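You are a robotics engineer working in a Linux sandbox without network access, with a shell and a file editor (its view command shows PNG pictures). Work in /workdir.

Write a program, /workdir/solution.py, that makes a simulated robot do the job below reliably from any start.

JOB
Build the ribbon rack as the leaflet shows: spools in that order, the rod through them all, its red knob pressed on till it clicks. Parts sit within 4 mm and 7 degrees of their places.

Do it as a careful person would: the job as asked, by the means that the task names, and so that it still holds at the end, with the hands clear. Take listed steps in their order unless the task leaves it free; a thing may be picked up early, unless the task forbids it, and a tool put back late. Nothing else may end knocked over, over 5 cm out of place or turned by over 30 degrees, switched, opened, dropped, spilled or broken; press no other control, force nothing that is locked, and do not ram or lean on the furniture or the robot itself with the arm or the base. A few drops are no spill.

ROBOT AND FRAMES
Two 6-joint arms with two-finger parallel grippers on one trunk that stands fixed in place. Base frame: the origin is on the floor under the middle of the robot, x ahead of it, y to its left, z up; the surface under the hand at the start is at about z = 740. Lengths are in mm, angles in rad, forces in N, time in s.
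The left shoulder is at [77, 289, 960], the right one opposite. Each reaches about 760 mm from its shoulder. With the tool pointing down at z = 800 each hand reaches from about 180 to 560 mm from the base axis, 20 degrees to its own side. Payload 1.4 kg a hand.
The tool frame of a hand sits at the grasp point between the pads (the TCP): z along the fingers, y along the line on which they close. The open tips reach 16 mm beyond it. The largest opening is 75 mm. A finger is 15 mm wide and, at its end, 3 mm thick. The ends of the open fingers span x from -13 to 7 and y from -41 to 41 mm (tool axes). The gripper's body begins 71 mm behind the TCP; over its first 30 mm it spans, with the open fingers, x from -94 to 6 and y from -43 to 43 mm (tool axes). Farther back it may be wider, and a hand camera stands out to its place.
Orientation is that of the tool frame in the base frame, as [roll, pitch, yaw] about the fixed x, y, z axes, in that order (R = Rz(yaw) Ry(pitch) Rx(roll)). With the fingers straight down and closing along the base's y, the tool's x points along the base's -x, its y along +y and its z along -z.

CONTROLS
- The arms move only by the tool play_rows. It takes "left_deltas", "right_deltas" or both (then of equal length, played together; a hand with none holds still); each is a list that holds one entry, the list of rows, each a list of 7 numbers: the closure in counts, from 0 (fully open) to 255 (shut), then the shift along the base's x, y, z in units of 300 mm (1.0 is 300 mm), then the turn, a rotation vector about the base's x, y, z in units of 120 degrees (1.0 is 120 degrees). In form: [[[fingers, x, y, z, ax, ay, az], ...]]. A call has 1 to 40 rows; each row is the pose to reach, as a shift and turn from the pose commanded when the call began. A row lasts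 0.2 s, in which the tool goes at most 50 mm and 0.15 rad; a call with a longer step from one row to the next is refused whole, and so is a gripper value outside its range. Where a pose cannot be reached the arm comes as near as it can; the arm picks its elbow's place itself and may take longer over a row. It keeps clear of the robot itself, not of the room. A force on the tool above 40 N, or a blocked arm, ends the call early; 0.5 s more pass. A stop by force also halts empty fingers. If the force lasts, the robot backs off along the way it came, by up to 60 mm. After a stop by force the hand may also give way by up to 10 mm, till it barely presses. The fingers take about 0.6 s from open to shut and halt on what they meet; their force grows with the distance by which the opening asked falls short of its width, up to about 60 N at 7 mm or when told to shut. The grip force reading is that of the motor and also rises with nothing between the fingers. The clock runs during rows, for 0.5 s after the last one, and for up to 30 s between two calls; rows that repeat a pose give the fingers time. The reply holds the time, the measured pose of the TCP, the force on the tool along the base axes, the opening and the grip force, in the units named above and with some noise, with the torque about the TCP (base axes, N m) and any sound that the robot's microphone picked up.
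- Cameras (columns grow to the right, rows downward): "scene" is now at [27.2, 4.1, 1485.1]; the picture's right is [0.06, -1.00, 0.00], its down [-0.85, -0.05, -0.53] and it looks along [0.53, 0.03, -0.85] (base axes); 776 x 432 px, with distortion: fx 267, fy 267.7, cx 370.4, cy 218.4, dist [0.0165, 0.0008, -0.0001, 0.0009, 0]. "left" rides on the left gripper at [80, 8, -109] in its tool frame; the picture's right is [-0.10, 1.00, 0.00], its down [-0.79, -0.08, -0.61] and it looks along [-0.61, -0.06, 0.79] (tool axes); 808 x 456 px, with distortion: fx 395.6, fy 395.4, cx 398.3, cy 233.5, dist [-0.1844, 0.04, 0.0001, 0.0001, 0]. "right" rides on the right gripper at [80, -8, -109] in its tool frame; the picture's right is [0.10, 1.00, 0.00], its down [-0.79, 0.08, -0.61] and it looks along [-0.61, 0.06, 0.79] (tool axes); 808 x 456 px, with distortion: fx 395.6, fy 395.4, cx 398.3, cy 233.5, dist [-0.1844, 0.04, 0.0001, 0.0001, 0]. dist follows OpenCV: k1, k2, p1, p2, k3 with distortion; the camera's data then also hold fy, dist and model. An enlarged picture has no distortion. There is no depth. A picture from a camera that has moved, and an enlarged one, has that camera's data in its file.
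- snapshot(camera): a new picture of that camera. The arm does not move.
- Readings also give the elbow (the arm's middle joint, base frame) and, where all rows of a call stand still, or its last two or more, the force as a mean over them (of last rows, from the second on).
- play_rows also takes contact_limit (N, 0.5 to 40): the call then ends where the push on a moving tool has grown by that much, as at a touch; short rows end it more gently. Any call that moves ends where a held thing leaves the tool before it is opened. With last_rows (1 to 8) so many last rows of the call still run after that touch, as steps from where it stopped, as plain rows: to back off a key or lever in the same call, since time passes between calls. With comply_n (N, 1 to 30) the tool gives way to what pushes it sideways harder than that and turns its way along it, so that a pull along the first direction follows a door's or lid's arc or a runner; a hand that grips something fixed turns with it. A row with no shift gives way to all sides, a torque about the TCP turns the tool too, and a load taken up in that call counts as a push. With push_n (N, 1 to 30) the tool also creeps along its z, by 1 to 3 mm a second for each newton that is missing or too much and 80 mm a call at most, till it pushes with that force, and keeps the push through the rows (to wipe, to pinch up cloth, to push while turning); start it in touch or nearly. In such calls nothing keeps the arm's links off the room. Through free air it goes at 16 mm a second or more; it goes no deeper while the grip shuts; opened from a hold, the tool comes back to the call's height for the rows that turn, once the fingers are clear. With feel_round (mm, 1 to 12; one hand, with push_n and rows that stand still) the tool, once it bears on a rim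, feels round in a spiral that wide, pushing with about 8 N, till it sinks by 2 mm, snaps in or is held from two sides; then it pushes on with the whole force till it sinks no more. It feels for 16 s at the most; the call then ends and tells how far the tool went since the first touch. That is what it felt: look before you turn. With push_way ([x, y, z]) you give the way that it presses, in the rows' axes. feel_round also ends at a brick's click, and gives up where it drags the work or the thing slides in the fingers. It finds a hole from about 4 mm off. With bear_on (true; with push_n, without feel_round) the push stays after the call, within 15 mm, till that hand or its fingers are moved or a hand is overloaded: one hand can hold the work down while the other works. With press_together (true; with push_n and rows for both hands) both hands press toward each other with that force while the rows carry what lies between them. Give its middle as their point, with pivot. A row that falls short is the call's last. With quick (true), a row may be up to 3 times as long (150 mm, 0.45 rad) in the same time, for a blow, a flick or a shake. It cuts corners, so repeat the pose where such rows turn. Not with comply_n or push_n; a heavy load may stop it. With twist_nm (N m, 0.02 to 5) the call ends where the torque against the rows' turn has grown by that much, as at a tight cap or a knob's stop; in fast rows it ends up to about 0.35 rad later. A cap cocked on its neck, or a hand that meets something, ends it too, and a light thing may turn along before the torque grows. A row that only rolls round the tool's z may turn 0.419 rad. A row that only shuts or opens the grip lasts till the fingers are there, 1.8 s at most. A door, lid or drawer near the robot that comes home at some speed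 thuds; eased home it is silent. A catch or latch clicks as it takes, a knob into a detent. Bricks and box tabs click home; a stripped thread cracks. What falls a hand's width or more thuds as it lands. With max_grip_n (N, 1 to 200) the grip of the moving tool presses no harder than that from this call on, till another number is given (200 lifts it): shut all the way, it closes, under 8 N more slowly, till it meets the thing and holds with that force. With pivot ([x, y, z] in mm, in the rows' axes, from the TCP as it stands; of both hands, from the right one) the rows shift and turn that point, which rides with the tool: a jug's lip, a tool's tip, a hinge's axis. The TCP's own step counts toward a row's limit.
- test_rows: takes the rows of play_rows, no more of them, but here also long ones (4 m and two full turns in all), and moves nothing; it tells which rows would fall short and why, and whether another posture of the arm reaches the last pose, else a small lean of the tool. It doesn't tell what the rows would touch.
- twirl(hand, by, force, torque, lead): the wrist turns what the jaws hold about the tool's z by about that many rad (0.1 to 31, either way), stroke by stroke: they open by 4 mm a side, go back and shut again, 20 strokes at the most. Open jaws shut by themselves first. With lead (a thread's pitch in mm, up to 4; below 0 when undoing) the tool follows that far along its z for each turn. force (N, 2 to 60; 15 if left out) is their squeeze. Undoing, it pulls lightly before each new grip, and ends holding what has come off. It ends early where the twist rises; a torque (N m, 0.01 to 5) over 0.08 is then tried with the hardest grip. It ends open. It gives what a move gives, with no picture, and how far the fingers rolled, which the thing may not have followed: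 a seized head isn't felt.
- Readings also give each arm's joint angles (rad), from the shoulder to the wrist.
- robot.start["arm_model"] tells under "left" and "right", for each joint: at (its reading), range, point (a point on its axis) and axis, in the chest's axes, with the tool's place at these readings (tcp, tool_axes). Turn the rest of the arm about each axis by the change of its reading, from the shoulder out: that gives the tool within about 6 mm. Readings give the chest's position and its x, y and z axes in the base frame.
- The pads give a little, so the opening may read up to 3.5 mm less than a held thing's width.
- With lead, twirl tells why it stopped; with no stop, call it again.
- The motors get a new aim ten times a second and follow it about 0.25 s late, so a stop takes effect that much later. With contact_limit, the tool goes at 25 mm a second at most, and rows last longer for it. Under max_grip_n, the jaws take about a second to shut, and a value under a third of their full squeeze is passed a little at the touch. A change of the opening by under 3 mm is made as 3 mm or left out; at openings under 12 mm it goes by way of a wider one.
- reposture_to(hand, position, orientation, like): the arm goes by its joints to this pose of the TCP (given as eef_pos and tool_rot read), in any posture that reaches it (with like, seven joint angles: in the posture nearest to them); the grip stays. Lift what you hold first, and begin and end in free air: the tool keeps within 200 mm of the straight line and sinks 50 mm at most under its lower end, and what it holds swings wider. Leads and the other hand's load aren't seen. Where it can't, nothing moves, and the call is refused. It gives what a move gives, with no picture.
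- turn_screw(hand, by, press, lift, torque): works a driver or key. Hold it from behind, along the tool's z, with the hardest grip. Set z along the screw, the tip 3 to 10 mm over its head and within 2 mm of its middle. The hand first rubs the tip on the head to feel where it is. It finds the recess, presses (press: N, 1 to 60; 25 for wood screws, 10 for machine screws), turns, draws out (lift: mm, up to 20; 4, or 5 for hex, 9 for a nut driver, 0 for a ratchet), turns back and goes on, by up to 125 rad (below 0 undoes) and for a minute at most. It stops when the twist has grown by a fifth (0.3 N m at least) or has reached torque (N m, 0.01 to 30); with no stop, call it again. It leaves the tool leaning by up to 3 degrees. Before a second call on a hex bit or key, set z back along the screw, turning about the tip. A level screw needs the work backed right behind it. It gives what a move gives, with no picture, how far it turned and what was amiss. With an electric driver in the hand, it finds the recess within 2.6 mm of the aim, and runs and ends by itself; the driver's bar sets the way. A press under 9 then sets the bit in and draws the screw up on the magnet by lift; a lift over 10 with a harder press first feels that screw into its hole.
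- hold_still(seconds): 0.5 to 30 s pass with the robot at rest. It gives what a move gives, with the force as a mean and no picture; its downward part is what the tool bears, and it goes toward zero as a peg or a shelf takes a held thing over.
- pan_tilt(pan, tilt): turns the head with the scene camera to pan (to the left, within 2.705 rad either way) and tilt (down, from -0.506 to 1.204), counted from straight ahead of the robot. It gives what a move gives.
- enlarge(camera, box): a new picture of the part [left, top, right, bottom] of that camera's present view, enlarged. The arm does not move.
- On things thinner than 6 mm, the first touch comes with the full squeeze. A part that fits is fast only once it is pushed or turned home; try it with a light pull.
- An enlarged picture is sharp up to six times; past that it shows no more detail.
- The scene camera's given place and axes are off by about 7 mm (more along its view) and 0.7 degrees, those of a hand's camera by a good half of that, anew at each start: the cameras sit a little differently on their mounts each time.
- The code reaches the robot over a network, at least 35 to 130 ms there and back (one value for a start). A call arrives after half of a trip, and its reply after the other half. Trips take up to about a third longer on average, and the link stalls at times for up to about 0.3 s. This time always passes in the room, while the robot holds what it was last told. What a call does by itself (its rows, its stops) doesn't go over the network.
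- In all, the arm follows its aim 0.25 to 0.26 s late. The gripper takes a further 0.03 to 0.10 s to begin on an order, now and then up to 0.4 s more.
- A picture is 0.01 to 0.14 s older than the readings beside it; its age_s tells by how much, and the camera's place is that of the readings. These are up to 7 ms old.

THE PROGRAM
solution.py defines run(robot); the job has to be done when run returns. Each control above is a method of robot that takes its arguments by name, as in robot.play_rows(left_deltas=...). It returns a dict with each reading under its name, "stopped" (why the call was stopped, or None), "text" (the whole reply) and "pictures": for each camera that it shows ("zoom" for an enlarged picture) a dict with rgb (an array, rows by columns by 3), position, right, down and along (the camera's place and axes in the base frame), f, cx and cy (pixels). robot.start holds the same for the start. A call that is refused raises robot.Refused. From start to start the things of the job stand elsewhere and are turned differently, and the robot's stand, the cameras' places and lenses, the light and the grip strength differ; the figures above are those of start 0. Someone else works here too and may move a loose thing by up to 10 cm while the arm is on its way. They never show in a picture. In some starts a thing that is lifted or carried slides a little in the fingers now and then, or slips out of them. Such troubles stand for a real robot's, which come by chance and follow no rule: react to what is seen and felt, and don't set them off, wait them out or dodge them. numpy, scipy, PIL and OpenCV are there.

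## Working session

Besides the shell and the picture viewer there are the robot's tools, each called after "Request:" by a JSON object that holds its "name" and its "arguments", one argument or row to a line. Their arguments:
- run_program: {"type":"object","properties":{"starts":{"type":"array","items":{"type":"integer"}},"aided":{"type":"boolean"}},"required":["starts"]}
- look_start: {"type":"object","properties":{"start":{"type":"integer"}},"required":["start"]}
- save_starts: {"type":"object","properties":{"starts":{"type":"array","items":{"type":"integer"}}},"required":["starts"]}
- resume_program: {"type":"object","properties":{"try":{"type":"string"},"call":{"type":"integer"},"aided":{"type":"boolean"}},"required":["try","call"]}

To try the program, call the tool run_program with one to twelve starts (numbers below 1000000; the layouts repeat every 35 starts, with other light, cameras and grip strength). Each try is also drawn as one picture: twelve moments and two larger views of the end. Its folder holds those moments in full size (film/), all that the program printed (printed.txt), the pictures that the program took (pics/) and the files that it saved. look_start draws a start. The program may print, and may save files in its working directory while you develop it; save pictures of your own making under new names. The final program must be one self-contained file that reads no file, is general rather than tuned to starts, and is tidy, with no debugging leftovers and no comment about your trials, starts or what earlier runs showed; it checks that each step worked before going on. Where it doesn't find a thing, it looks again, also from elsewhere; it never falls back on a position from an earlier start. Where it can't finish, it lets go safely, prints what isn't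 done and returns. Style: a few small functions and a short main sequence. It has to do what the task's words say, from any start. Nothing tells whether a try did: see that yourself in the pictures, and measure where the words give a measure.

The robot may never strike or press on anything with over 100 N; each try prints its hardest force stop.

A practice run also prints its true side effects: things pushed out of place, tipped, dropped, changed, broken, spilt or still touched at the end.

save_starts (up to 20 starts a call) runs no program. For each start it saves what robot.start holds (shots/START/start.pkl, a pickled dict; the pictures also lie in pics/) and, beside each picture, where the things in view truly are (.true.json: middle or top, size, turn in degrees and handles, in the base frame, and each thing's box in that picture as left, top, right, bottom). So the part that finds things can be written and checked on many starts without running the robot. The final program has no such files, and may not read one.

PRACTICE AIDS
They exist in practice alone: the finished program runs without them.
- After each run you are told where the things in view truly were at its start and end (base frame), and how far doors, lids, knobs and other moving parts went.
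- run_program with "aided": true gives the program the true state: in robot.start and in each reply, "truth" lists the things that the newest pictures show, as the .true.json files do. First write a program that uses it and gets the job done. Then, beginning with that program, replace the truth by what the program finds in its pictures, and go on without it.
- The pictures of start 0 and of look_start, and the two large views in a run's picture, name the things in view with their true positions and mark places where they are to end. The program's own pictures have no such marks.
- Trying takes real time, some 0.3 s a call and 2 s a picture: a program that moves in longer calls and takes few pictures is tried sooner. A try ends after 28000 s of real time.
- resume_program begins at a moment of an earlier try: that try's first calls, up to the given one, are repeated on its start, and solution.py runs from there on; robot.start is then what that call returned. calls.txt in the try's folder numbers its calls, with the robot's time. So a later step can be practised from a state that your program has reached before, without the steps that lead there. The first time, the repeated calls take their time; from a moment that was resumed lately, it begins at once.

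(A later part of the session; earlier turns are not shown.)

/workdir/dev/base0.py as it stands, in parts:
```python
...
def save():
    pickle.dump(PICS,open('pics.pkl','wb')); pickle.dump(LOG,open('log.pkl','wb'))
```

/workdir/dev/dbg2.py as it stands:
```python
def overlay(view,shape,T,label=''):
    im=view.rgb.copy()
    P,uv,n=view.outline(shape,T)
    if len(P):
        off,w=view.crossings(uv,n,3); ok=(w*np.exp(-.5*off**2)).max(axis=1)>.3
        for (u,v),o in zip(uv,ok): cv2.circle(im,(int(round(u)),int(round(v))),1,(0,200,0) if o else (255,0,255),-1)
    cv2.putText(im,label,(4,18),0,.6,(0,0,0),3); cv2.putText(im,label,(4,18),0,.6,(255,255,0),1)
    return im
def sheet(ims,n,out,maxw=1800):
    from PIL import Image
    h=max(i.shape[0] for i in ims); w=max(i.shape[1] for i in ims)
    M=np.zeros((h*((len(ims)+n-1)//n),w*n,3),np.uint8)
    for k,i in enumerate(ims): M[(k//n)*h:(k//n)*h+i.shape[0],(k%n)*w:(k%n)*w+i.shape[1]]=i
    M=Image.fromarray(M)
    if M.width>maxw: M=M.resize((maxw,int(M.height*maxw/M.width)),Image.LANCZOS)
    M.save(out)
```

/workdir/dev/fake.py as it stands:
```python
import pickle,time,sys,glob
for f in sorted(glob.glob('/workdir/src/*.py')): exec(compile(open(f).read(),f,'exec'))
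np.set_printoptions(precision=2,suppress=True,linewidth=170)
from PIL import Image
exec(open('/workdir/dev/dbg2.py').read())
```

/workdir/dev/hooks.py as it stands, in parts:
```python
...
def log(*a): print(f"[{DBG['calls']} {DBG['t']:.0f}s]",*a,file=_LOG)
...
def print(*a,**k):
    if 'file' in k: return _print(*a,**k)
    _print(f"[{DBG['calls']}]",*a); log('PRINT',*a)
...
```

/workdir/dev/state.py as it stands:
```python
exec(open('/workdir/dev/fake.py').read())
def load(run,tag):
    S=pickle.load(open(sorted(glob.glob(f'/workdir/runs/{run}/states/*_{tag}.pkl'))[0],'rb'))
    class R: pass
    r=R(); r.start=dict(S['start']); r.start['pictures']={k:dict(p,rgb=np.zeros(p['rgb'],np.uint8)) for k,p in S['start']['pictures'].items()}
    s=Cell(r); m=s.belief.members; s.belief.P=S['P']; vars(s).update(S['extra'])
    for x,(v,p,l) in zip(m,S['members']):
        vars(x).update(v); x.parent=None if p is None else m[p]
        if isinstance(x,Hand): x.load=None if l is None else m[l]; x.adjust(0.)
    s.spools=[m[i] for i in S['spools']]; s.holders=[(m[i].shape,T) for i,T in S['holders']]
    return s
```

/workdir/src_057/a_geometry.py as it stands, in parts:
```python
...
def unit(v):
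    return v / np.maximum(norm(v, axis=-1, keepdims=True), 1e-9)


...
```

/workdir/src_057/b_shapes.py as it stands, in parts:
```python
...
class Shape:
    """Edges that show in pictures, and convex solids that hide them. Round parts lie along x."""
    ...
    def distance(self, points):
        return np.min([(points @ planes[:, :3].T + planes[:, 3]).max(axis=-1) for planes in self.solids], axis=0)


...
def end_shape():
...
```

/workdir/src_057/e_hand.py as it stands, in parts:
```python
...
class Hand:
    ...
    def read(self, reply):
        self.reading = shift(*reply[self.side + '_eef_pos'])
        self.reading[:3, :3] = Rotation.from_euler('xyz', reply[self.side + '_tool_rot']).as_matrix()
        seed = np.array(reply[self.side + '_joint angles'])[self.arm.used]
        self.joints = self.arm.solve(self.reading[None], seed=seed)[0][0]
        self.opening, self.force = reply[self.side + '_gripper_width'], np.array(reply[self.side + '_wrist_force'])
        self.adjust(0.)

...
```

View /tmp/m.png

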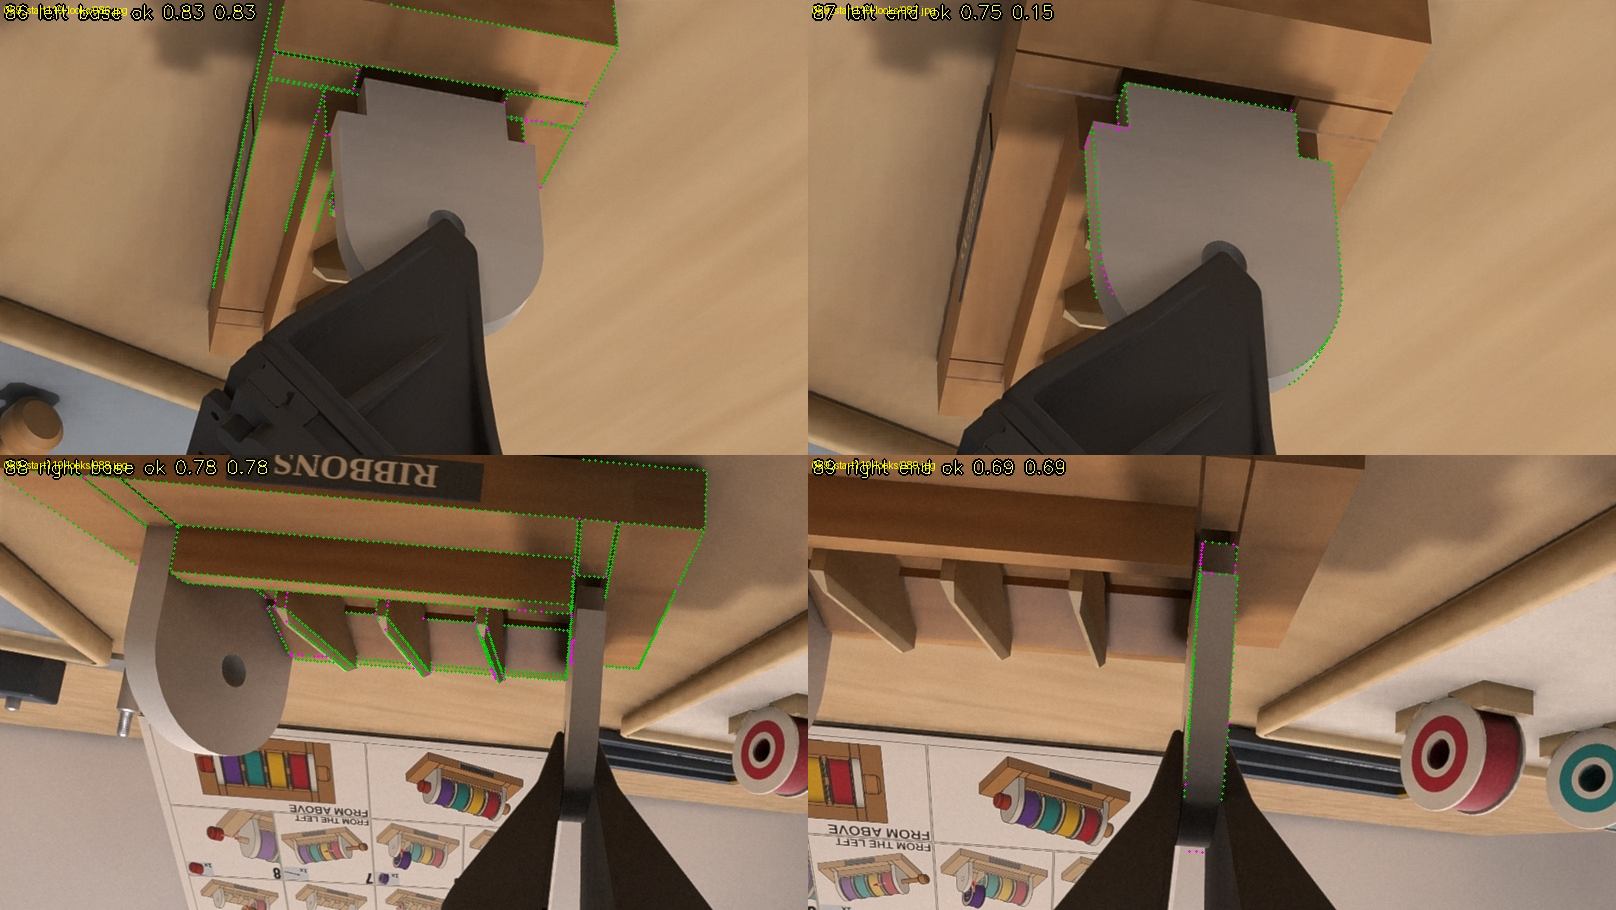

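```bash
cd /workdir && python3 - <<'EOF'
from PIL import Image
a=Image.open('runs/059_start119/looks/089.jpg').crop((330,50,490,400)).resize((400,875),Image.BICUBIC)
c=Image.open('runs/059_start119/looks/176.jpg').crop((330,50,490,400)).resize((400,875),Image.BICUBIC)
b=Image.open('runs/059_start119/looks/056.jpg').crop((330,50,490,400)).resize((400,875),Image.BICUBIC)
M=Image.new('RGB',(1200,875)); [M.paste(x,(400*i,0)) for i,x in enumerate((a,b,c))]; M.save('/tmp/m2.png')
EOF
sed -n '169,191p' runs/059_start119/log.txt | cut -c1-130; sed -n '140,160p' runs/059_start119/log.txt | cut -c1-130
```

```text
[110 138s] >> fit_end -1
[111 144s]   = choose ('right', 'end', 1.83, 'z', array([ 7., -1., -7.]), 'yaw', -7, 'to', array([400.4, 190.7, 788.1]), array([ 4
[111 144s] >> fetch right end  36
[115 148s]      tint white 0.83
[115 148s]      pinned 0.79 165
[115 148s]  look 47 right end ok 0.82 0.30 [-3.3 -5.  -2.4 -0.9  0.1 -0.6] chi 4
[117 150s]  look 48 right end ok 0.77 -0.12 [-1.   0.4 -0.  -0.3 -0.2  0.1] chi 1
[119 152s]  look 49 right end ok 0.75 -0.13 [0.2 0.3 0.1 0.2 0.5 0.1] chi 0
[121 155s]    grip right 7.2
[125 164s]  look 50 left end ok 0.76 0.18 [-5.7  1.5 -9.1 -1.5 -0.8  1.2] chi 5
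[126 164s]  look 51 right end ok 0.63 0.63 [-0.2  1.8  0.9  1.5  1.1  1.8] chi 19
[126 164s]    SLID end [-1.   1.7 -0.3 -2.4  0.5  0. ]
[127 164s]  look 52 left base ok 0.87 0.52 [ 1.3  3.2  0.   0.4 -0.1  0.3] chi 4
[128 164s]  look 53 left end ok 0.81 0.81 [-0.1  0.1  0.1 -0.2 -0.1 -0.2] chi 1
[129 164s]  look 54 right base ok 0.76 0.36 [-0.8 -3.8 -0.5 -0.1  0.1 -1.1] chi 55
[130 164s]  look 55 right end ok 0.65 0.65 [-0.1  0.1  0.   0.4  0.1  0.5] chi 9
[131 169s]   = offset ('end', array([-0.7, -0.8, -1.2, -0.4, -0.2,  0.2]))
[132 171s]   = offset ('end', array([-0.1, -0. ,  0.7,  0.1,  0.1,  0. ]))
[133 171s]  look 56 left base ok 0.84 0.84 [-0.2  0.6  0.3  0.  -0.   0.1] chi 4
[134 171s]  look 57 left end ok 0.75 0.23 [ 1.7 -0.8 -0.6 -0.  -0.1 -0.5] chi 6
[135 171s]  look 58 right base ok 0.79 0.79 [ 0.5 -1.3 -0.3 -0.  -0.1 -0.5] chi 15
[136 171s]  look 59 right end ok 0.66 0.66 [-0.1  0.1  0.   0.3  0.1  0.3] chi 7
[136 171s]   = offset ('end', array([0. , 0.8, 0.9, 0.3, 0.2, 0. ]))
[83 113s]  look 30 right end ok 0.67 0.67 [-0.1 -0.6  0.4  0.7  0.3 -0.1] chi 2
[84 113s]  look 31 left base ok 0.81 0.37 [0.1 1.8 0.4 0.4 0.2 0.2] chi 5
[85 113s]  look 32 left end ok 0.84 0.84 [-0.1  0.1  0.1 -0.2 -0.1 -0. ] chi 0
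[86 113s]  look 33 right base ok 0.81 0.32 [ 0.  -1.7 -1.6 -0.5  0.2  0.6] chi 11
[87 113s]  look 34 right end ok 0.65 0.65 [-0.  -0.   0.1  0.2  0.1 -0.1] chi 1
[88 118s]   = offset ('end', array([ 1.2,  0. ,  0.3, -0.1, -0.3,  0.2]))
[89 120s]   = offset ('end', array([ 0.7, -0.1, -0.8,  0. ,  0.1, -0.1]))
[90 122s]   = offset ('end', array([-0. , -0.2, -0.5,  0. ,  0.1, -0. ]))
[91 122s]  look 35 left base ok 0.76 0.76 [0.2 0.2 0.6 0.1 0.  0.1] chi 13
[92 122s]  look 36 left end ok 0.73 0.36 [ 2.2 -1.2  0.7 -0.3 -0.3 -0.1] chi 5
[93 122s]  look 37 right base ok 0.82 0.30 [ 0.2 -0.   0.  -0.2 -0.2  0. ] chi 4
[94 122s]  look 38 right end ok 0.69 0.69 [-0.   0.   0.   0.1  0.  -0.1] chi 1
[94 122s]   = offset ('end', array([ 1.9,  1.2, -0.1,  0.1,  0.1, -0.3]))
[95 126s]   = offset ('end', array([ 0.6,  0.3, -0.2,  0. ,  0.1,  0.2]))
[96 128s]   = offset ('end', array([-0.4,  0.3, -0.3,  0.1,  0.1,  0.2]))
[97 128s]  look 39 left base ok 0.76 0.76 [0.2 0.2 0.4 0.  0.  0.1] chi 12
[98 128s]  look 40 left end ok 0.76 0.76 [ 0.2 -0.2 -0.2 -0.2 -0.   0.1] chi 1
[99 128s]  look 41 right base ok 0.82 0.40 [ 0.5 -0.2 -0.1 -0.1 -0.1 -0.1] chi 3
[100 128s]  look 42 right end ok 0.68 0.68 [-0.   0.  -0.   0.1  0.  -0. ] chi 0
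[100 128s]   = offset ('end', array([-0.4,  0.2, -0.5,  0.1,  0. ,  0.2]))
[101 131s]    call {'contact_limit': 20} F [[-2.5, -3.5, 0.3]]
```

View /tmp/m2.png

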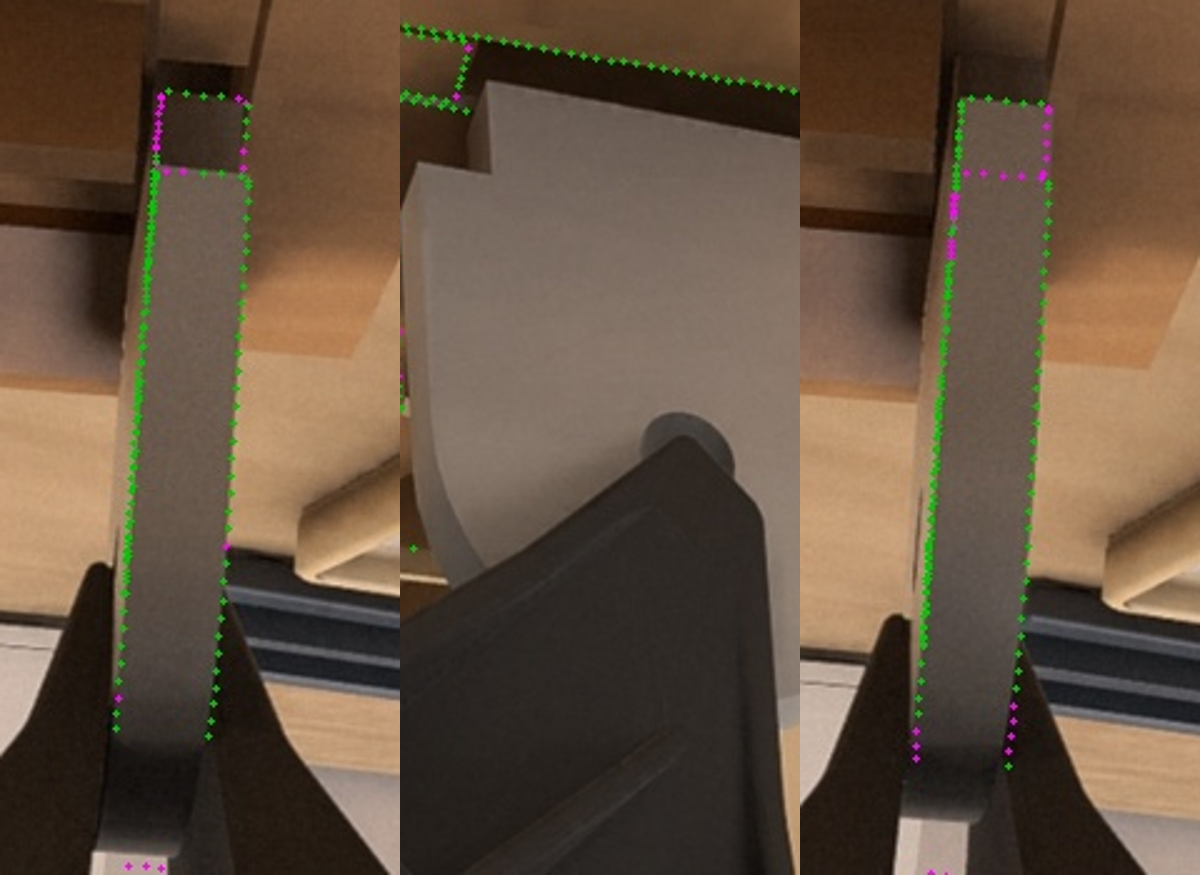

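```bash
cd /workdir && cat > /tmp/e4.py <<'EOF'
exec(open('/workdir/dev/state.py').read())
import json,os,re
from multiprocessing import Pool
_edges=Shape.edges
def edges2(s,eye):
    P,W=_edges(s,eye); n=len(s.points)
    keep=np.ones(len(P),bool); keep[:n]=s.distance(P[:n]+8*unit(eye-P[:n]))>.7
    return P[keep],W[keep]
def one(run):
    out=[]
    try: c=load(run,'fit_spool0')
    except Exception: return out
    h=c.right; sh=end_shape(); L=open(f'runs/{run}/log.txt').read()
    tilts=[round(np.degrees(np.arccos(min(1,-float(m)/10)))) for m in re.findall(r"choose \('right', 'end', \S+ 'z', array\(\[.*?,.*?,(.*?)\]",L)]
    calls=open(f'runs/{run}/calls.txt').read().split('\n')
    last={}; n=0
    for l in calls:
        if 'enlarge' in l and 'right' in l: cur=l
        if 'contact_limit' in l and 'right_d' in l and re.search(r"contact_limit\W+20",l): last[n]=cur; n+=1
    return [(run,l) for l in last.values()]
print(open('runs/059_start119/calls.txt').read().split('\n')[134:139])
EOF
python3 /tmp/e4.py | cut -c1-900
```

```text
['135 171.8 s enlarge', '136 172.2 s enlarge', '137 174.6 s play_rows', '138 175.8 s play_rows', '139 175.9 s enlarge']
```

```bash
cd /workdir && ls && cat build.sh && wc -l src/*.py && diff -r src src_057 && echo same
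```

```text
__pycache__
build.sh
dev
mont.py
pics
pm.py
runs
shots
solution.py
src
src_025
src_029
src_038
src_043
src_047
src_057
start0
tab.py
#!/bin/bash
cd /workdir
if [ "$1" = final ]; then cat src/*.py > solution.py; else cat src/*.py dev/dbg2.py > solution.py; echo >> solution.py; cat dev/hooks.py "$@" >> solution.py; fi
python3 -m py_compile solution.py && wc -l solution.py
  104 src/a_geometry.py
  164 src/b_shapes.py
  152 src/c_pictures.py
  128 src/d_belief.py
  165 src/e_hand.py
  158 src/f_cell.py
  236 src/g_handling.py
  318 src/h_steps.py
   28 src/z_main.py
 1453 total
same
```

```bash
cd /workdir && cat src/a_geometry.py src/b_shapes.py src/c_pictures.py
```

```text
"""Builds the ribbon rack: the ends into the base, the spools in the leaflet's order, the rod, the knob.

Each part is known as an edge model. A look lays that model on a picture, which corrects both the
part's pose and the error of the arm that carries the camera. Lengths are in mm. Poses are 4 x 4
matrices; a motion is a shift followed by a rotation vector; a spread is in mm and degrees.
The rack's own frame has x from the rod's head to the knob, and the label on the side of -y.
"""
import copy
from collections import namedtuple

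import cv2
import numpy as np
from scipy.spatial import ConvexHull
from scipy.spatial.transform import Rotation

inv, norm = np.linalg.inv, np.linalg.norm
X, Y, Z = np.eye(3)

TABLE, TRAY, RIM = 740., 746., 758.       # heights of the table, a tray's floor and its rim
TRUNK = (183., 878.)                      # how far ahead and how high the robot's own body reaches
CLEAR = 895.                              # height at which a hand and its load pass over everything
FEET, AXIS = 2., 46.                      # height of the base's feet, and of the rod's axis above them
SLOT, PITCH = 59., 28.25                  # half the distance of the ends; distance of the spools
ROD, HEAD = 141., 17.                     # lengths of the rod's shaft and head
TIP = ROD - SLOT - 4                      # where the rod's tip is when its head lies against the rack
PAD = np.array([-1.5, 0, 9])              # the middle of the pads in the tool frame


class Trouble(Exception):
    """A step went wrong and may be tried again."""


# ---------------------------------------------------------------- poses

def twist(motion):
    motion = np.asarray(motion, float)
    T = np.tile(np.eye(4), motion.shape[:-1] + (1, 1))
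    T[..., :3, :3], T[..., :3, 3] = Rotation.from_rotvec(motion[..., 3:]).as_matrix(), motion[..., :3]
    return T


def shift(x=0., y=0., z=0.):
    return twist([x, y, z, 0, 0, 0])


def turn(axis, degrees):
    return twist(np.multiply.outer(np.radians(degrees), np.r_[0, 0, 0, axis]))


def gap(goal, T):
    """The motion, along the parent's axes and about T's origin, that takes T to the goal."""
    R = goal[..., :3, :3] @ np.swapaxes(T[..., :3, :3], -1, -2)
    return np.concatenate([goal[..., :3, 3] - T[..., :3, 3], Rotation.from_matrix(R).as_rotvec()], axis=-1)


def nudge(T, motion):
    """The inverse of gap."""
    return twist(motion + np.r_[T[:3, 3], 0, 0, 0]) @ shift(*-T[:3, 3]) @ T


def path(poses, step, swing=.1):
    """Straight ways from each pose to the next, in steps of at most so many mm and rad."""
    steps = []
    for start, goal in zip(poses, poses[1:]):
        way = gap(goal, start)
        n = int(max(norm(way[:3]) / step, norm(way[3:]) / swing)) + 1
        steps += [nudge(start, way * k / n) for k in range(1, n + 1)]
    return steps


def adjoint(T):
    """Carries small motions from the frame T to its parent."""
    R = T[:3, :3]
    return np.block([[R, np.cross(T[:3, 3], R.T).T], [0 * R, R]])


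def apply(T, points):
    """The points as seen from the parent of a pose, or of each of many poses."""
    return np.asarray(points, float) @ np.swapaxes(T[..., :3, :3], -1, -2) + (T[:, None] if T.ndim > 2 else T)[..., :3, 3]


def unit(v):
    return v / np.maximum(norm(v, axis=-1, keepdims=True), 1e-9)


def angle(a, b):
    return np.degrees(np.arccos(np.clip(unit(a) @ unit(b), -1, 1)))


def heading(v):
    return np.degrees(np.arctan2(v[1], v[0]))


def grip(point, yaw, tilt):
    """The tool's pose with the pads at a point: fingers down, leaning toward the camera's side by tilt."""
    return shift(*point) @ turn(Z, yaw) @ turn(Y, 180 - tilt) @ shift(*-PAD)


def camera_pose(picture):
    T = shift(*picture['position'])
    T[:3, :3] = Rotation.from_matrix(np.transpose([picture[k] for k in ('right', 'down', 'along')])).as_matrix()
    return T


# ---------------------------------------------------------------- the shapes of the parts

def box(xs, ys, zs):
    return np.array([(x, y, z) for x in xs for y in ys for z in zs], float)


class Shape:
    """Edges that show in pictures, and convex solids that hide them. Round parts lie along x."""
    SPACING = 1.5

    def __init__(self):
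        self.points = self.ways = self.corners = np.zeros((0, 3))
        self.tubes, self.solids = [], []

    def steps(self, length, least=1):
        n = max(least, round(length / self.SPACING))
        return (np.arange(n) + .5) / n

    def add(self, points, ways):
        self.points, self.ways = np.vstack([self.points, points]), np.vstack([self.ways, ways])

    def line(self, *corners):
        corners = np.array(corners, float)
        for a, b in zip(corners, corners[1:]):
            t = self.steps(norm(b - a))
            self.add(a + np.outer(t, b - a), np.outer(t * 0 + 1, unit(b - a)))

    def ring(self, x, r, arc=2 * np.pi):
        a = arc * self.steps(arc * r, 28)
        self.add(np.c_[0 * a + x, r * np.cos(a), r * np.sin(a)], np.c_[0 * a, -np.sin(a), np.cos(a)])

    def tube(self, x0, x1, r):
        self.tubes.append((x0 + (x1 - x0) * self.steps(abs(x1 - x0), 2), r))

    def solid(self, corners):
        self.corners = np.vstack([self.corners, corners])
        self.solids.append(np.unique(ConvexHull(corners).equations.round(4), axis=0))

    def turned(self, *profile):
        a = np.linspace(0, 2 * np.pi, 20, endpoint=False)
        self.solid(np.vstack([np.c_[0 * a + x, r * np.cos(a), r * np.sin(a)] for x, r in profile]))

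    def edges(self, eye):
        """Points and directions of all edges, with the outlines of tubes as seen from the eye."""
        points, ways = [self.points], [self.ways]
        for x, r in self.tubes:
            for side in (1, -1):
                a = np.arctan2(eye[2], eye[1]) + side * np.arccos(r / max(r, norm(eye[1:])))
                points.append(np.c_[x, 0 * x + r * np.cos(a), 0 * x + r * np.sin(a)])
                ways.append(np.tile(X, (len(x), 1)))
        return np.vstack(points), np.vstack(ways)

    def hides(self, points, eye, grow):
        hidden = np.zeros(len(points), bool)
        for planes in self.solids:
            a = points @ planes[:, :3].T + planes[:, 3] - grow
            b = planes[:, :3] @ eye + planes[:, 3] - grow
            t = a / np.where(abs(a - b) < 1e-9, 1e-9, a - b)
            enter = np.where(a > 0, np.where(b > 0, 2, t), 0).max(axis=1)
            hidden |= enter < np.where((b > 0) & (a <= 0), t, 1).min(axis=1)
        return hidden

    def width(self, hold):
        """How far apart the fingers are when they hold the shape in this way."""
        between = box((-6, -3, 0, 3, 6), np.arange(-40, 40, .25), (-6, -3, 0, 3, 6))
        inside = between[self.distance(apply(hold, PAD + between)) < 0, 1]
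        return inside.max(initial=0) - inside.min(initial=0)

    def distance(self, points):
        return np.min([(points @ planes[:, :3].T + planes[:, 3]).max(axis=-1) for planes in self.solids], axis=0)


def base_shape():
    s = Shape()
    s.solid(box((-85, 85), (-44, 44), (0, 16)))
    s.solid(box((-70, 70), (-30, 30), (-FEET, 0)))
    for z in (0, 16):
        s.line((-85, -44, z), (85, -44, z), (85, 44, z), (-85, 44, z), (-85, -44, z))
    for a in (1, -1):
        rail = [(a * 28.75, 16), (a * 28.75, 29.6), (a * 23.7, 29.6), (a * 8.1, 18.65)]
        s.solid([(x, y, z) for x in (-53.6, 53.6) for y, z in rail + [(a * 8.1, 16)]])
        for y, z in rail:
            s.line((-53.6, y, z), (53.6, y, z))
        for x in (53.9, 64.2):
            s.line((a * x, -44, 16), (a * x, 44, 16))
        for b in (1, -1):
            s.line((a * 85, b * 44, 0), (a * 85, b * 44, 16))
            s.line((a * 54.8, b * 44, 16), (a * 54.8, b * 21.1, 16), (a * 63.3, b * 21.1, 16), (a * 63.3, b * 44, 16))
            s.line(*[(b * 53.6, y, z) for y, z in rail])
    for x in (-PITCH, 0, PITCH):
        s.solid(np.vstack([box((x - 1.55, x + 1.55), (-22, 22), (16, 34)), box((x,), (-19, 19), (36,))]))
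        s.line((x, -19, 36), (x, 19, 36))
        for a in (1, -1):
            s.line(*[(x + a * 1.55, y, z) for y, z in ((-22, 28.6), (-22, 34), (22, 34), (22, 28.6))])
            s.line((x - 1.55, a * 22, 34), (x + 1.55, a * 22, 34))
    return s


def end_shape():
    s = Shape()
    arch = [(28 * np.cos(a), 28 * np.sin(a)) for a in np.linspace(0, np.pi, 15)]
    s.solid([(x, y, z) for x in (-4, 4) for y, z in arch + [(28, -30), (-28, -30)]])
    s.solid(box((-4, 4), (-20, 20), (-42, -30)))
    s.tube(-4, 4, 28)
    foot = [(28, 0), (28, -30), (20, -30), (20, -42), (-20, -42), (-20, -30), (-28, -30), (-28, 0)]
    for a in (1, -1):
        s.ring(a * 4, 28, np.pi)
        s.ring(a * 4, 5.35)
        s.line(*[(a * 4, y, z) for y, z in foot])
        for y, z in ((28, -30), (20, -42)):
            s.line((-4, a * y, z), (4, a * y, z))
    return s


def spool_shape():
    s = Shape()
    s.turned((-10.35, 25.2), (10.35, 25.2))
    s.tube(-10.35, 10.35, 25.2)
    for a in (1, -1):
        s.turned((a * 10.35, 27), (a * 12, 27))
        for x, r in ((12, 27), (10.35, 27), (10.35, 25.2), (12, 18.4), (12, 11.25), (12, 7.5)):
            s.ring(a * x, r)
    return s


def rod_shape():
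    """The origin is at the tip."""
    s = Shape()
    shaft, head = [(0, 3), (-2, 5)], [(-ROD, 9), (-ROD - 2, 11), (-ROD - HEAD + 3, 11), (-ROD - HEAD, 8)]
    s.turned(*shaft, (-ROD, 5))
    s.turned(*head)
    s.tube(-2, -ROD, 5)
    s.tube(-ROD - 2, -ROD - HEAD + 3, 11)
    for x, r in shaft + head:
        s.ring(x, r)
    return s


def knob_shape():
    """The origin is at the mouth of the bore."""
    s = Shape()
    s.turned((0, 10.1), (.9, 11), (14, 11), (17, 7.9))
    s.tube(.9, 14, 11)
    for x, r in ((0, 5.23), (.9, 11), (11.35, 11), (14, 11), (17, 7.9)):
        s.ring(x, r)
    return s


def gripper_shape(opening):
    s = Shape()
    s.solid(box((-95, 7), (-58, 58), (-60, -100)))
    s.solid(box((-75, -12), (-32, 32), (-100, -250)))
    for a in (1, -1):
        def finger(*points):
            return [(x, a * (opening / 2 + y), z) for x, y, z in points]
        waist = [(5.5, 0, -11.6), (5.5, 7.6, -11.6), (-31, 0, -11.6), (-31, 5, -11.6)]
        s.solid(finger((5.1, 0, 16), (5.1, 3.2, 16), (-7.8, 0, 14.3), (-7.8, 3.2, 14.3), *waist))
        s.solid(finger(*waist, *box((6, -75), (0, 30), (-60,)), *box((-95,), (0, 30), (-47, -60))))
        s.line(*finger((5.09, 3.18, 14.47), (5.47, 7.55, -11.57), (5.63, 19.85, -41.3)))
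        s.line(*finger((5.09, 0, 15.97), (5.09, 3.18, 15.97)))
        s.line(*finger((5.09, 0, 15.47), (-7.8, 0, 14.26), (-44.1, 1.72, -27.5)))
    return s


# ---------------------------------------------------------------- laying shapes on pictures

GOOD, SURE = .5, .68                      # shares of a part's edges that show where it is seen, and seen well


class View:
    """An undistorted picture, the pose of its camera, and the shapes that may hide something in it."""
    CELL, TURNS = 3, 12

    def __init__(self, picture, T, blockers=(), faint=.008):
        self.rgb, self.T, self.blockers = picture['rgb'], T, blockers
        self.f, self.centre = picture['f'], np.array([picture['cx'], picture['cy']])
        self.size = np.array(self.rgb.shape[1::-1])
        log = cv2.GaussianBlur(np.log(self.rgb.astype(np.float32) + 25), (0, 0), .9)
        log = 2 * log - log.mean(axis=2, keepdims=True)
        self.gx, self.gy = (cv2.Sobel(log, cv2.CV_32F, dx, 1 - dx) / 8 for dx in (1, 0))
        self.faint = max(faint, 3 * np.median(norm(self.gx, axis=2)))
        self.maps = np.array([self.edge_map(k * np.pi / self.TURNS) for k in range(self.TURNS)])

    def edge_map(self, a):
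        """A coarse map of the edges whose normal has the direction a."""
        c = self.clarity(self.gx, self.gy, np.float32(np.cos(a)), np.float32(np.sin(a))) ** 2
        c = cv2.dilate(c / (c + np.float32(self.faint ** 2)), np.ones((3, 3)))
        return cv2.GaussianBlur(cv2.resize(c, tuple(self.size // self.CELL), interpolation=cv2.INTER_AREA), (0, 0), .7)

    @staticmethod
    def clarity(gx, gy, nx, ny):
        across, along = (np.sqrt(np.einsum('...i,...i', g, g)) for g in (gx * nx + gy * ny, gy * nx - gx * ny))
        return np.maximum(across - 1.5 * along, 0)

    def project(self, points):
        P = apply(inv(self.T), points)
        return self.f * P[..., :2] / np.maximum(P[..., 2:], 1) + self.centre

    def cast(self, pixel, height):
        """The point at this height that the pixel shows."""
        ray = self.T[:3, :3] @ np.r_[(pixel - self.centre) / self.f, 1]
        return self.T[:3, 3] + ray * (height - self.T[2, 3]) / ray[2]

    def colours(self, points, mask=None):
        u, v = np.moveaxis(np.clip(self.project(points).round().astype(int), 0, self.size - 1), -1, 0)
        return (self.rgb if mask is None else mask)[v, u]

    def outline(self, shape, T):
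        """The shape's visible edge points, their pixels, and the edges' normals in the picture."""
        eye = self.T[:3, 3]
        points, ways = shape.edges(apply(inv(T), eye))
        points, ways = apply(T, points), ways @ T[:3, :3].T
        uv = self.project(points)
        seen = ((uv > 4) & (uv < self.size - 5)).all(axis=1) & (norm(np.cross(ways, unit(points - eye)), axis=1) > .15)
        for other, pose, grow in [(shape, T, -.12), *self.blockers]:
            if other.solids:
                seen[seen] = ~other.hides(apply(inv(pose), points[seen]), apply(inv(pose), eye), grow)
        way = unit(self.project(points + .1 * ways) - uv)
        return points[seen], uv[seen], np.c_[-way[:, 1], way[:, 0]][seen]

    def crossings(self, uv, normals, reach):
        """The offsets of the picture's edges that cross each normal within reach, and their weights."""
        steps = np.arange(-reach, reach + 1.)
        at = (uv[:, None] + steps[:, None] * normals[:, None]).astype(np.float32)
        gx, gy = (cv2.remap(g, at[..., 0], at[..., 1], cv2.INTER_LINEAR) for g in (self.gx, self.gy))
        c = self.clarity(gx, gy, normals[:, None, :1], normals[:, None, 1:])
        a, b, d = c[:, :-2], c[:, 1:-1], c[:, 2:]
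        peak = (b > a) & (b >= d)
        offsets = steps[1:-1] + np.where(peak, (d - a) / np.maximum(2 * (2 * b - a - d), 1e-9), 0)
        return offsets, peak * b * b / (b * b + self.faint ** 2)

    def slopes(self, points, normals, T):
        """How many pixels the points go along their normals for a small motion of the pose T."""
        P = apply(inv(self.T), points)
        g = (self.f / P[:, 2:] * np.c_[normals, -(normals * P[:, :2]).sum(axis=1) / P[:, 2]]) @ self.T[:3, :3].T
        return np.c_[g, np.cross(points - T[:3, 3], g)]

    def shifts(self, shape, T, reach, count):
        """The pixel shifts within reach (mm) at which the outline matches best, each after its score."""
        points, uv, normals = self.outline(shape, T)
        if len(points) < 12:
            return []
        n = int(reach * self.f / apply(inv(self.T), points.mean(axis=0))[2] / self.CELL) + 1
        maps = np.pad(self.maps, ((0, 0), (n, n + 1), (n, n + 1)))
        kinds = np.round(np.arctan2(normals[:, 1], normals[:, 0]) / np.pi * self.TURNS).astype(int) % self.TURNS
        some = np.linspace(0, len(uv) - 1, min(len(uv), 250)).astype(int)
        total = sum(maps[k, v:v + 2 * n + 1, u:u + 2 * n + 1] for k, (u, v) in zip(kinds[some], uv[some].astype(int) // self.CELL))
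        v, u = np.nonzero(total == cv2.dilate(total, np.ones((5, 5))))
        return [(total[v[i], u[i]] / len(some), (np.array([u[i], v[i]]) - n) * self.CELL)
                for i in np.argsort(-total[v, u])[:count]]

    def fit(self, shape, expected, doubt, T):
        """Slides the shape from T onto the edges; gives the share that match, the pose and its covariance."""
        prior = inv(doubt)
        for blur in (4, 3, 2, 1.4, 1, 1):
            points, uv, normals = self.outline(shape, T)
            if len(points) < 12:
                return 0., T, doubt
            J, (offsets, weights) = self.slopes(points, normals, T), self.crossings(uv, normals, int(3 * blur) + 2)
            step = np.zeros(6)
            for _ in range(5):
                w = weights * np.exp(-.5 * ((offsets - (J @ step)[:, None]) / blur) ** 2)
                total = w.sum(axis=1)
                trust = total / (total + .3) / (4 + blur ** 2)
                H = J.T @ (trust[:, None] * J) + prior
                step = np.linalg.solve(H, J.T @ (trust * (w * offsets).sum(axis=1) / (total + 1e-9)) - prior @ gap(T, expected))
            T = nudge(T, step)
        surprise = gap(T, expected) @ prior @ gap(T, expected)
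        return (w.max(axis=1).sum() - surprise) / len(w), T, inv(H)

    def tinted(self, shape, T, colour):
        """The share of the shape's edges that have the colour beside them."""
        u, v = self.outline(shape, T)[1].round().astype(int).T
        return cv2.dilate(masks(self.rgb)[colour], np.ones((7, 7)))[v, u].sum() / max(len(u), 1)

    def pinned(self, shape, T):
        """The share of the shape's edges that match, in the direction in which the fewest do."""
        _, uv, normals = self.outline(shape, T)
        offsets, weights = self.crossings(uv, normals, 3)
        found = normals.T * (weights * np.exp(-.5 * offsets ** 2)).max(axis=1) @ normals
        return np.linalg.eigvals(np.linalg.solve(normals.T @ normals + np.eye(2), found)).real.min()

    def match(self, shape, poses, doubt, reach):
        """Fits near any of the poses, the best first: what fit gives, and that pose."""
        def fits(guesses, count):
            starts = [(score, pixels, T, pose) for T, pose in guesses for score, pixels in self.shifts(shape, T, reach, 3)]
            for _, pixels, T, pose in sorted(starts, key=lambda start: -start[0])[:count]:
                J = self.slopes(np.tile(apply(T, shape.points.mean(axis=0)), (2, 1)), np.eye(2), T)[:, :3]
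                way = doubt[:3, :3] @ J.T @ np.linalg.solve(J @ doubt[:3, :3] @ J.T, pixels)
                yield *self.fit(shape, pose, doubt, shift(*way) @ T), pose
        found = list(fits(zip(poses, poses), 3 if len(poses) == 1 else 10))
        if len(poses) == 1 and all(fit[0] < SURE for fit in found):
            errors = np.random.default_rng(0).multivariate_normal(np.zeros(6), 2 * doubt, 30, check_valid='ignore')
            found += fits([(nudge(poses[0], error), poses[0]) for error in errors], 4)
        return sorted(found, key=lambda fit: -fit[0])


HUES = {'table': (0, 0), 'wood': (.1, .14), 'white': (-.13, -.18), 'blue': (-.23, -.29),
        'red': (.7, -.3), 'yellow': (.03, .7), 'teal': (-.8, -.2), 'purple': (.15, -.8)}


def masks(rgb, table=(170, 142, 114)):
    """Which pixels have which colour; HUES are log(red / green) and log(green / blue), less the table's."""
    log = np.log((cv2.GaussianBlur(rgb.astype(np.float32), (0, 0), .8) + 3) / np.add(table, 3, dtype=np.float32))
    nearest = np.argmin([(log[..., 0] - log[..., 1] - a) ** 2 + (log[..., 1] - log[..., 2] - b) ** 2
                         for a, b in HUES.values()], axis=0)
    found = {name: cv2.medianBlur((nearest == k).astype(np.uint8), 3) for k, name in enumerate(HUES)}
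    return found | {'white': cv2.morphologyEx(found['white'], cv2.MORPH_OPEN, np.ones((4, 4)))}


def blobs(mask):
    """The area and the middle of each patch of a mask, the largest first."""
    _, _, stats, middles = cv2.connectedComponentsWithStats(cv2.morphologyEx(mask, cv2.MORPH_CLOSE, np.ones((3, 3))))
    return sorted(zip(stats[1:, cv2.CC_STAT_AREA], middles[1:]), key=lambda blob: -blob[0])
```

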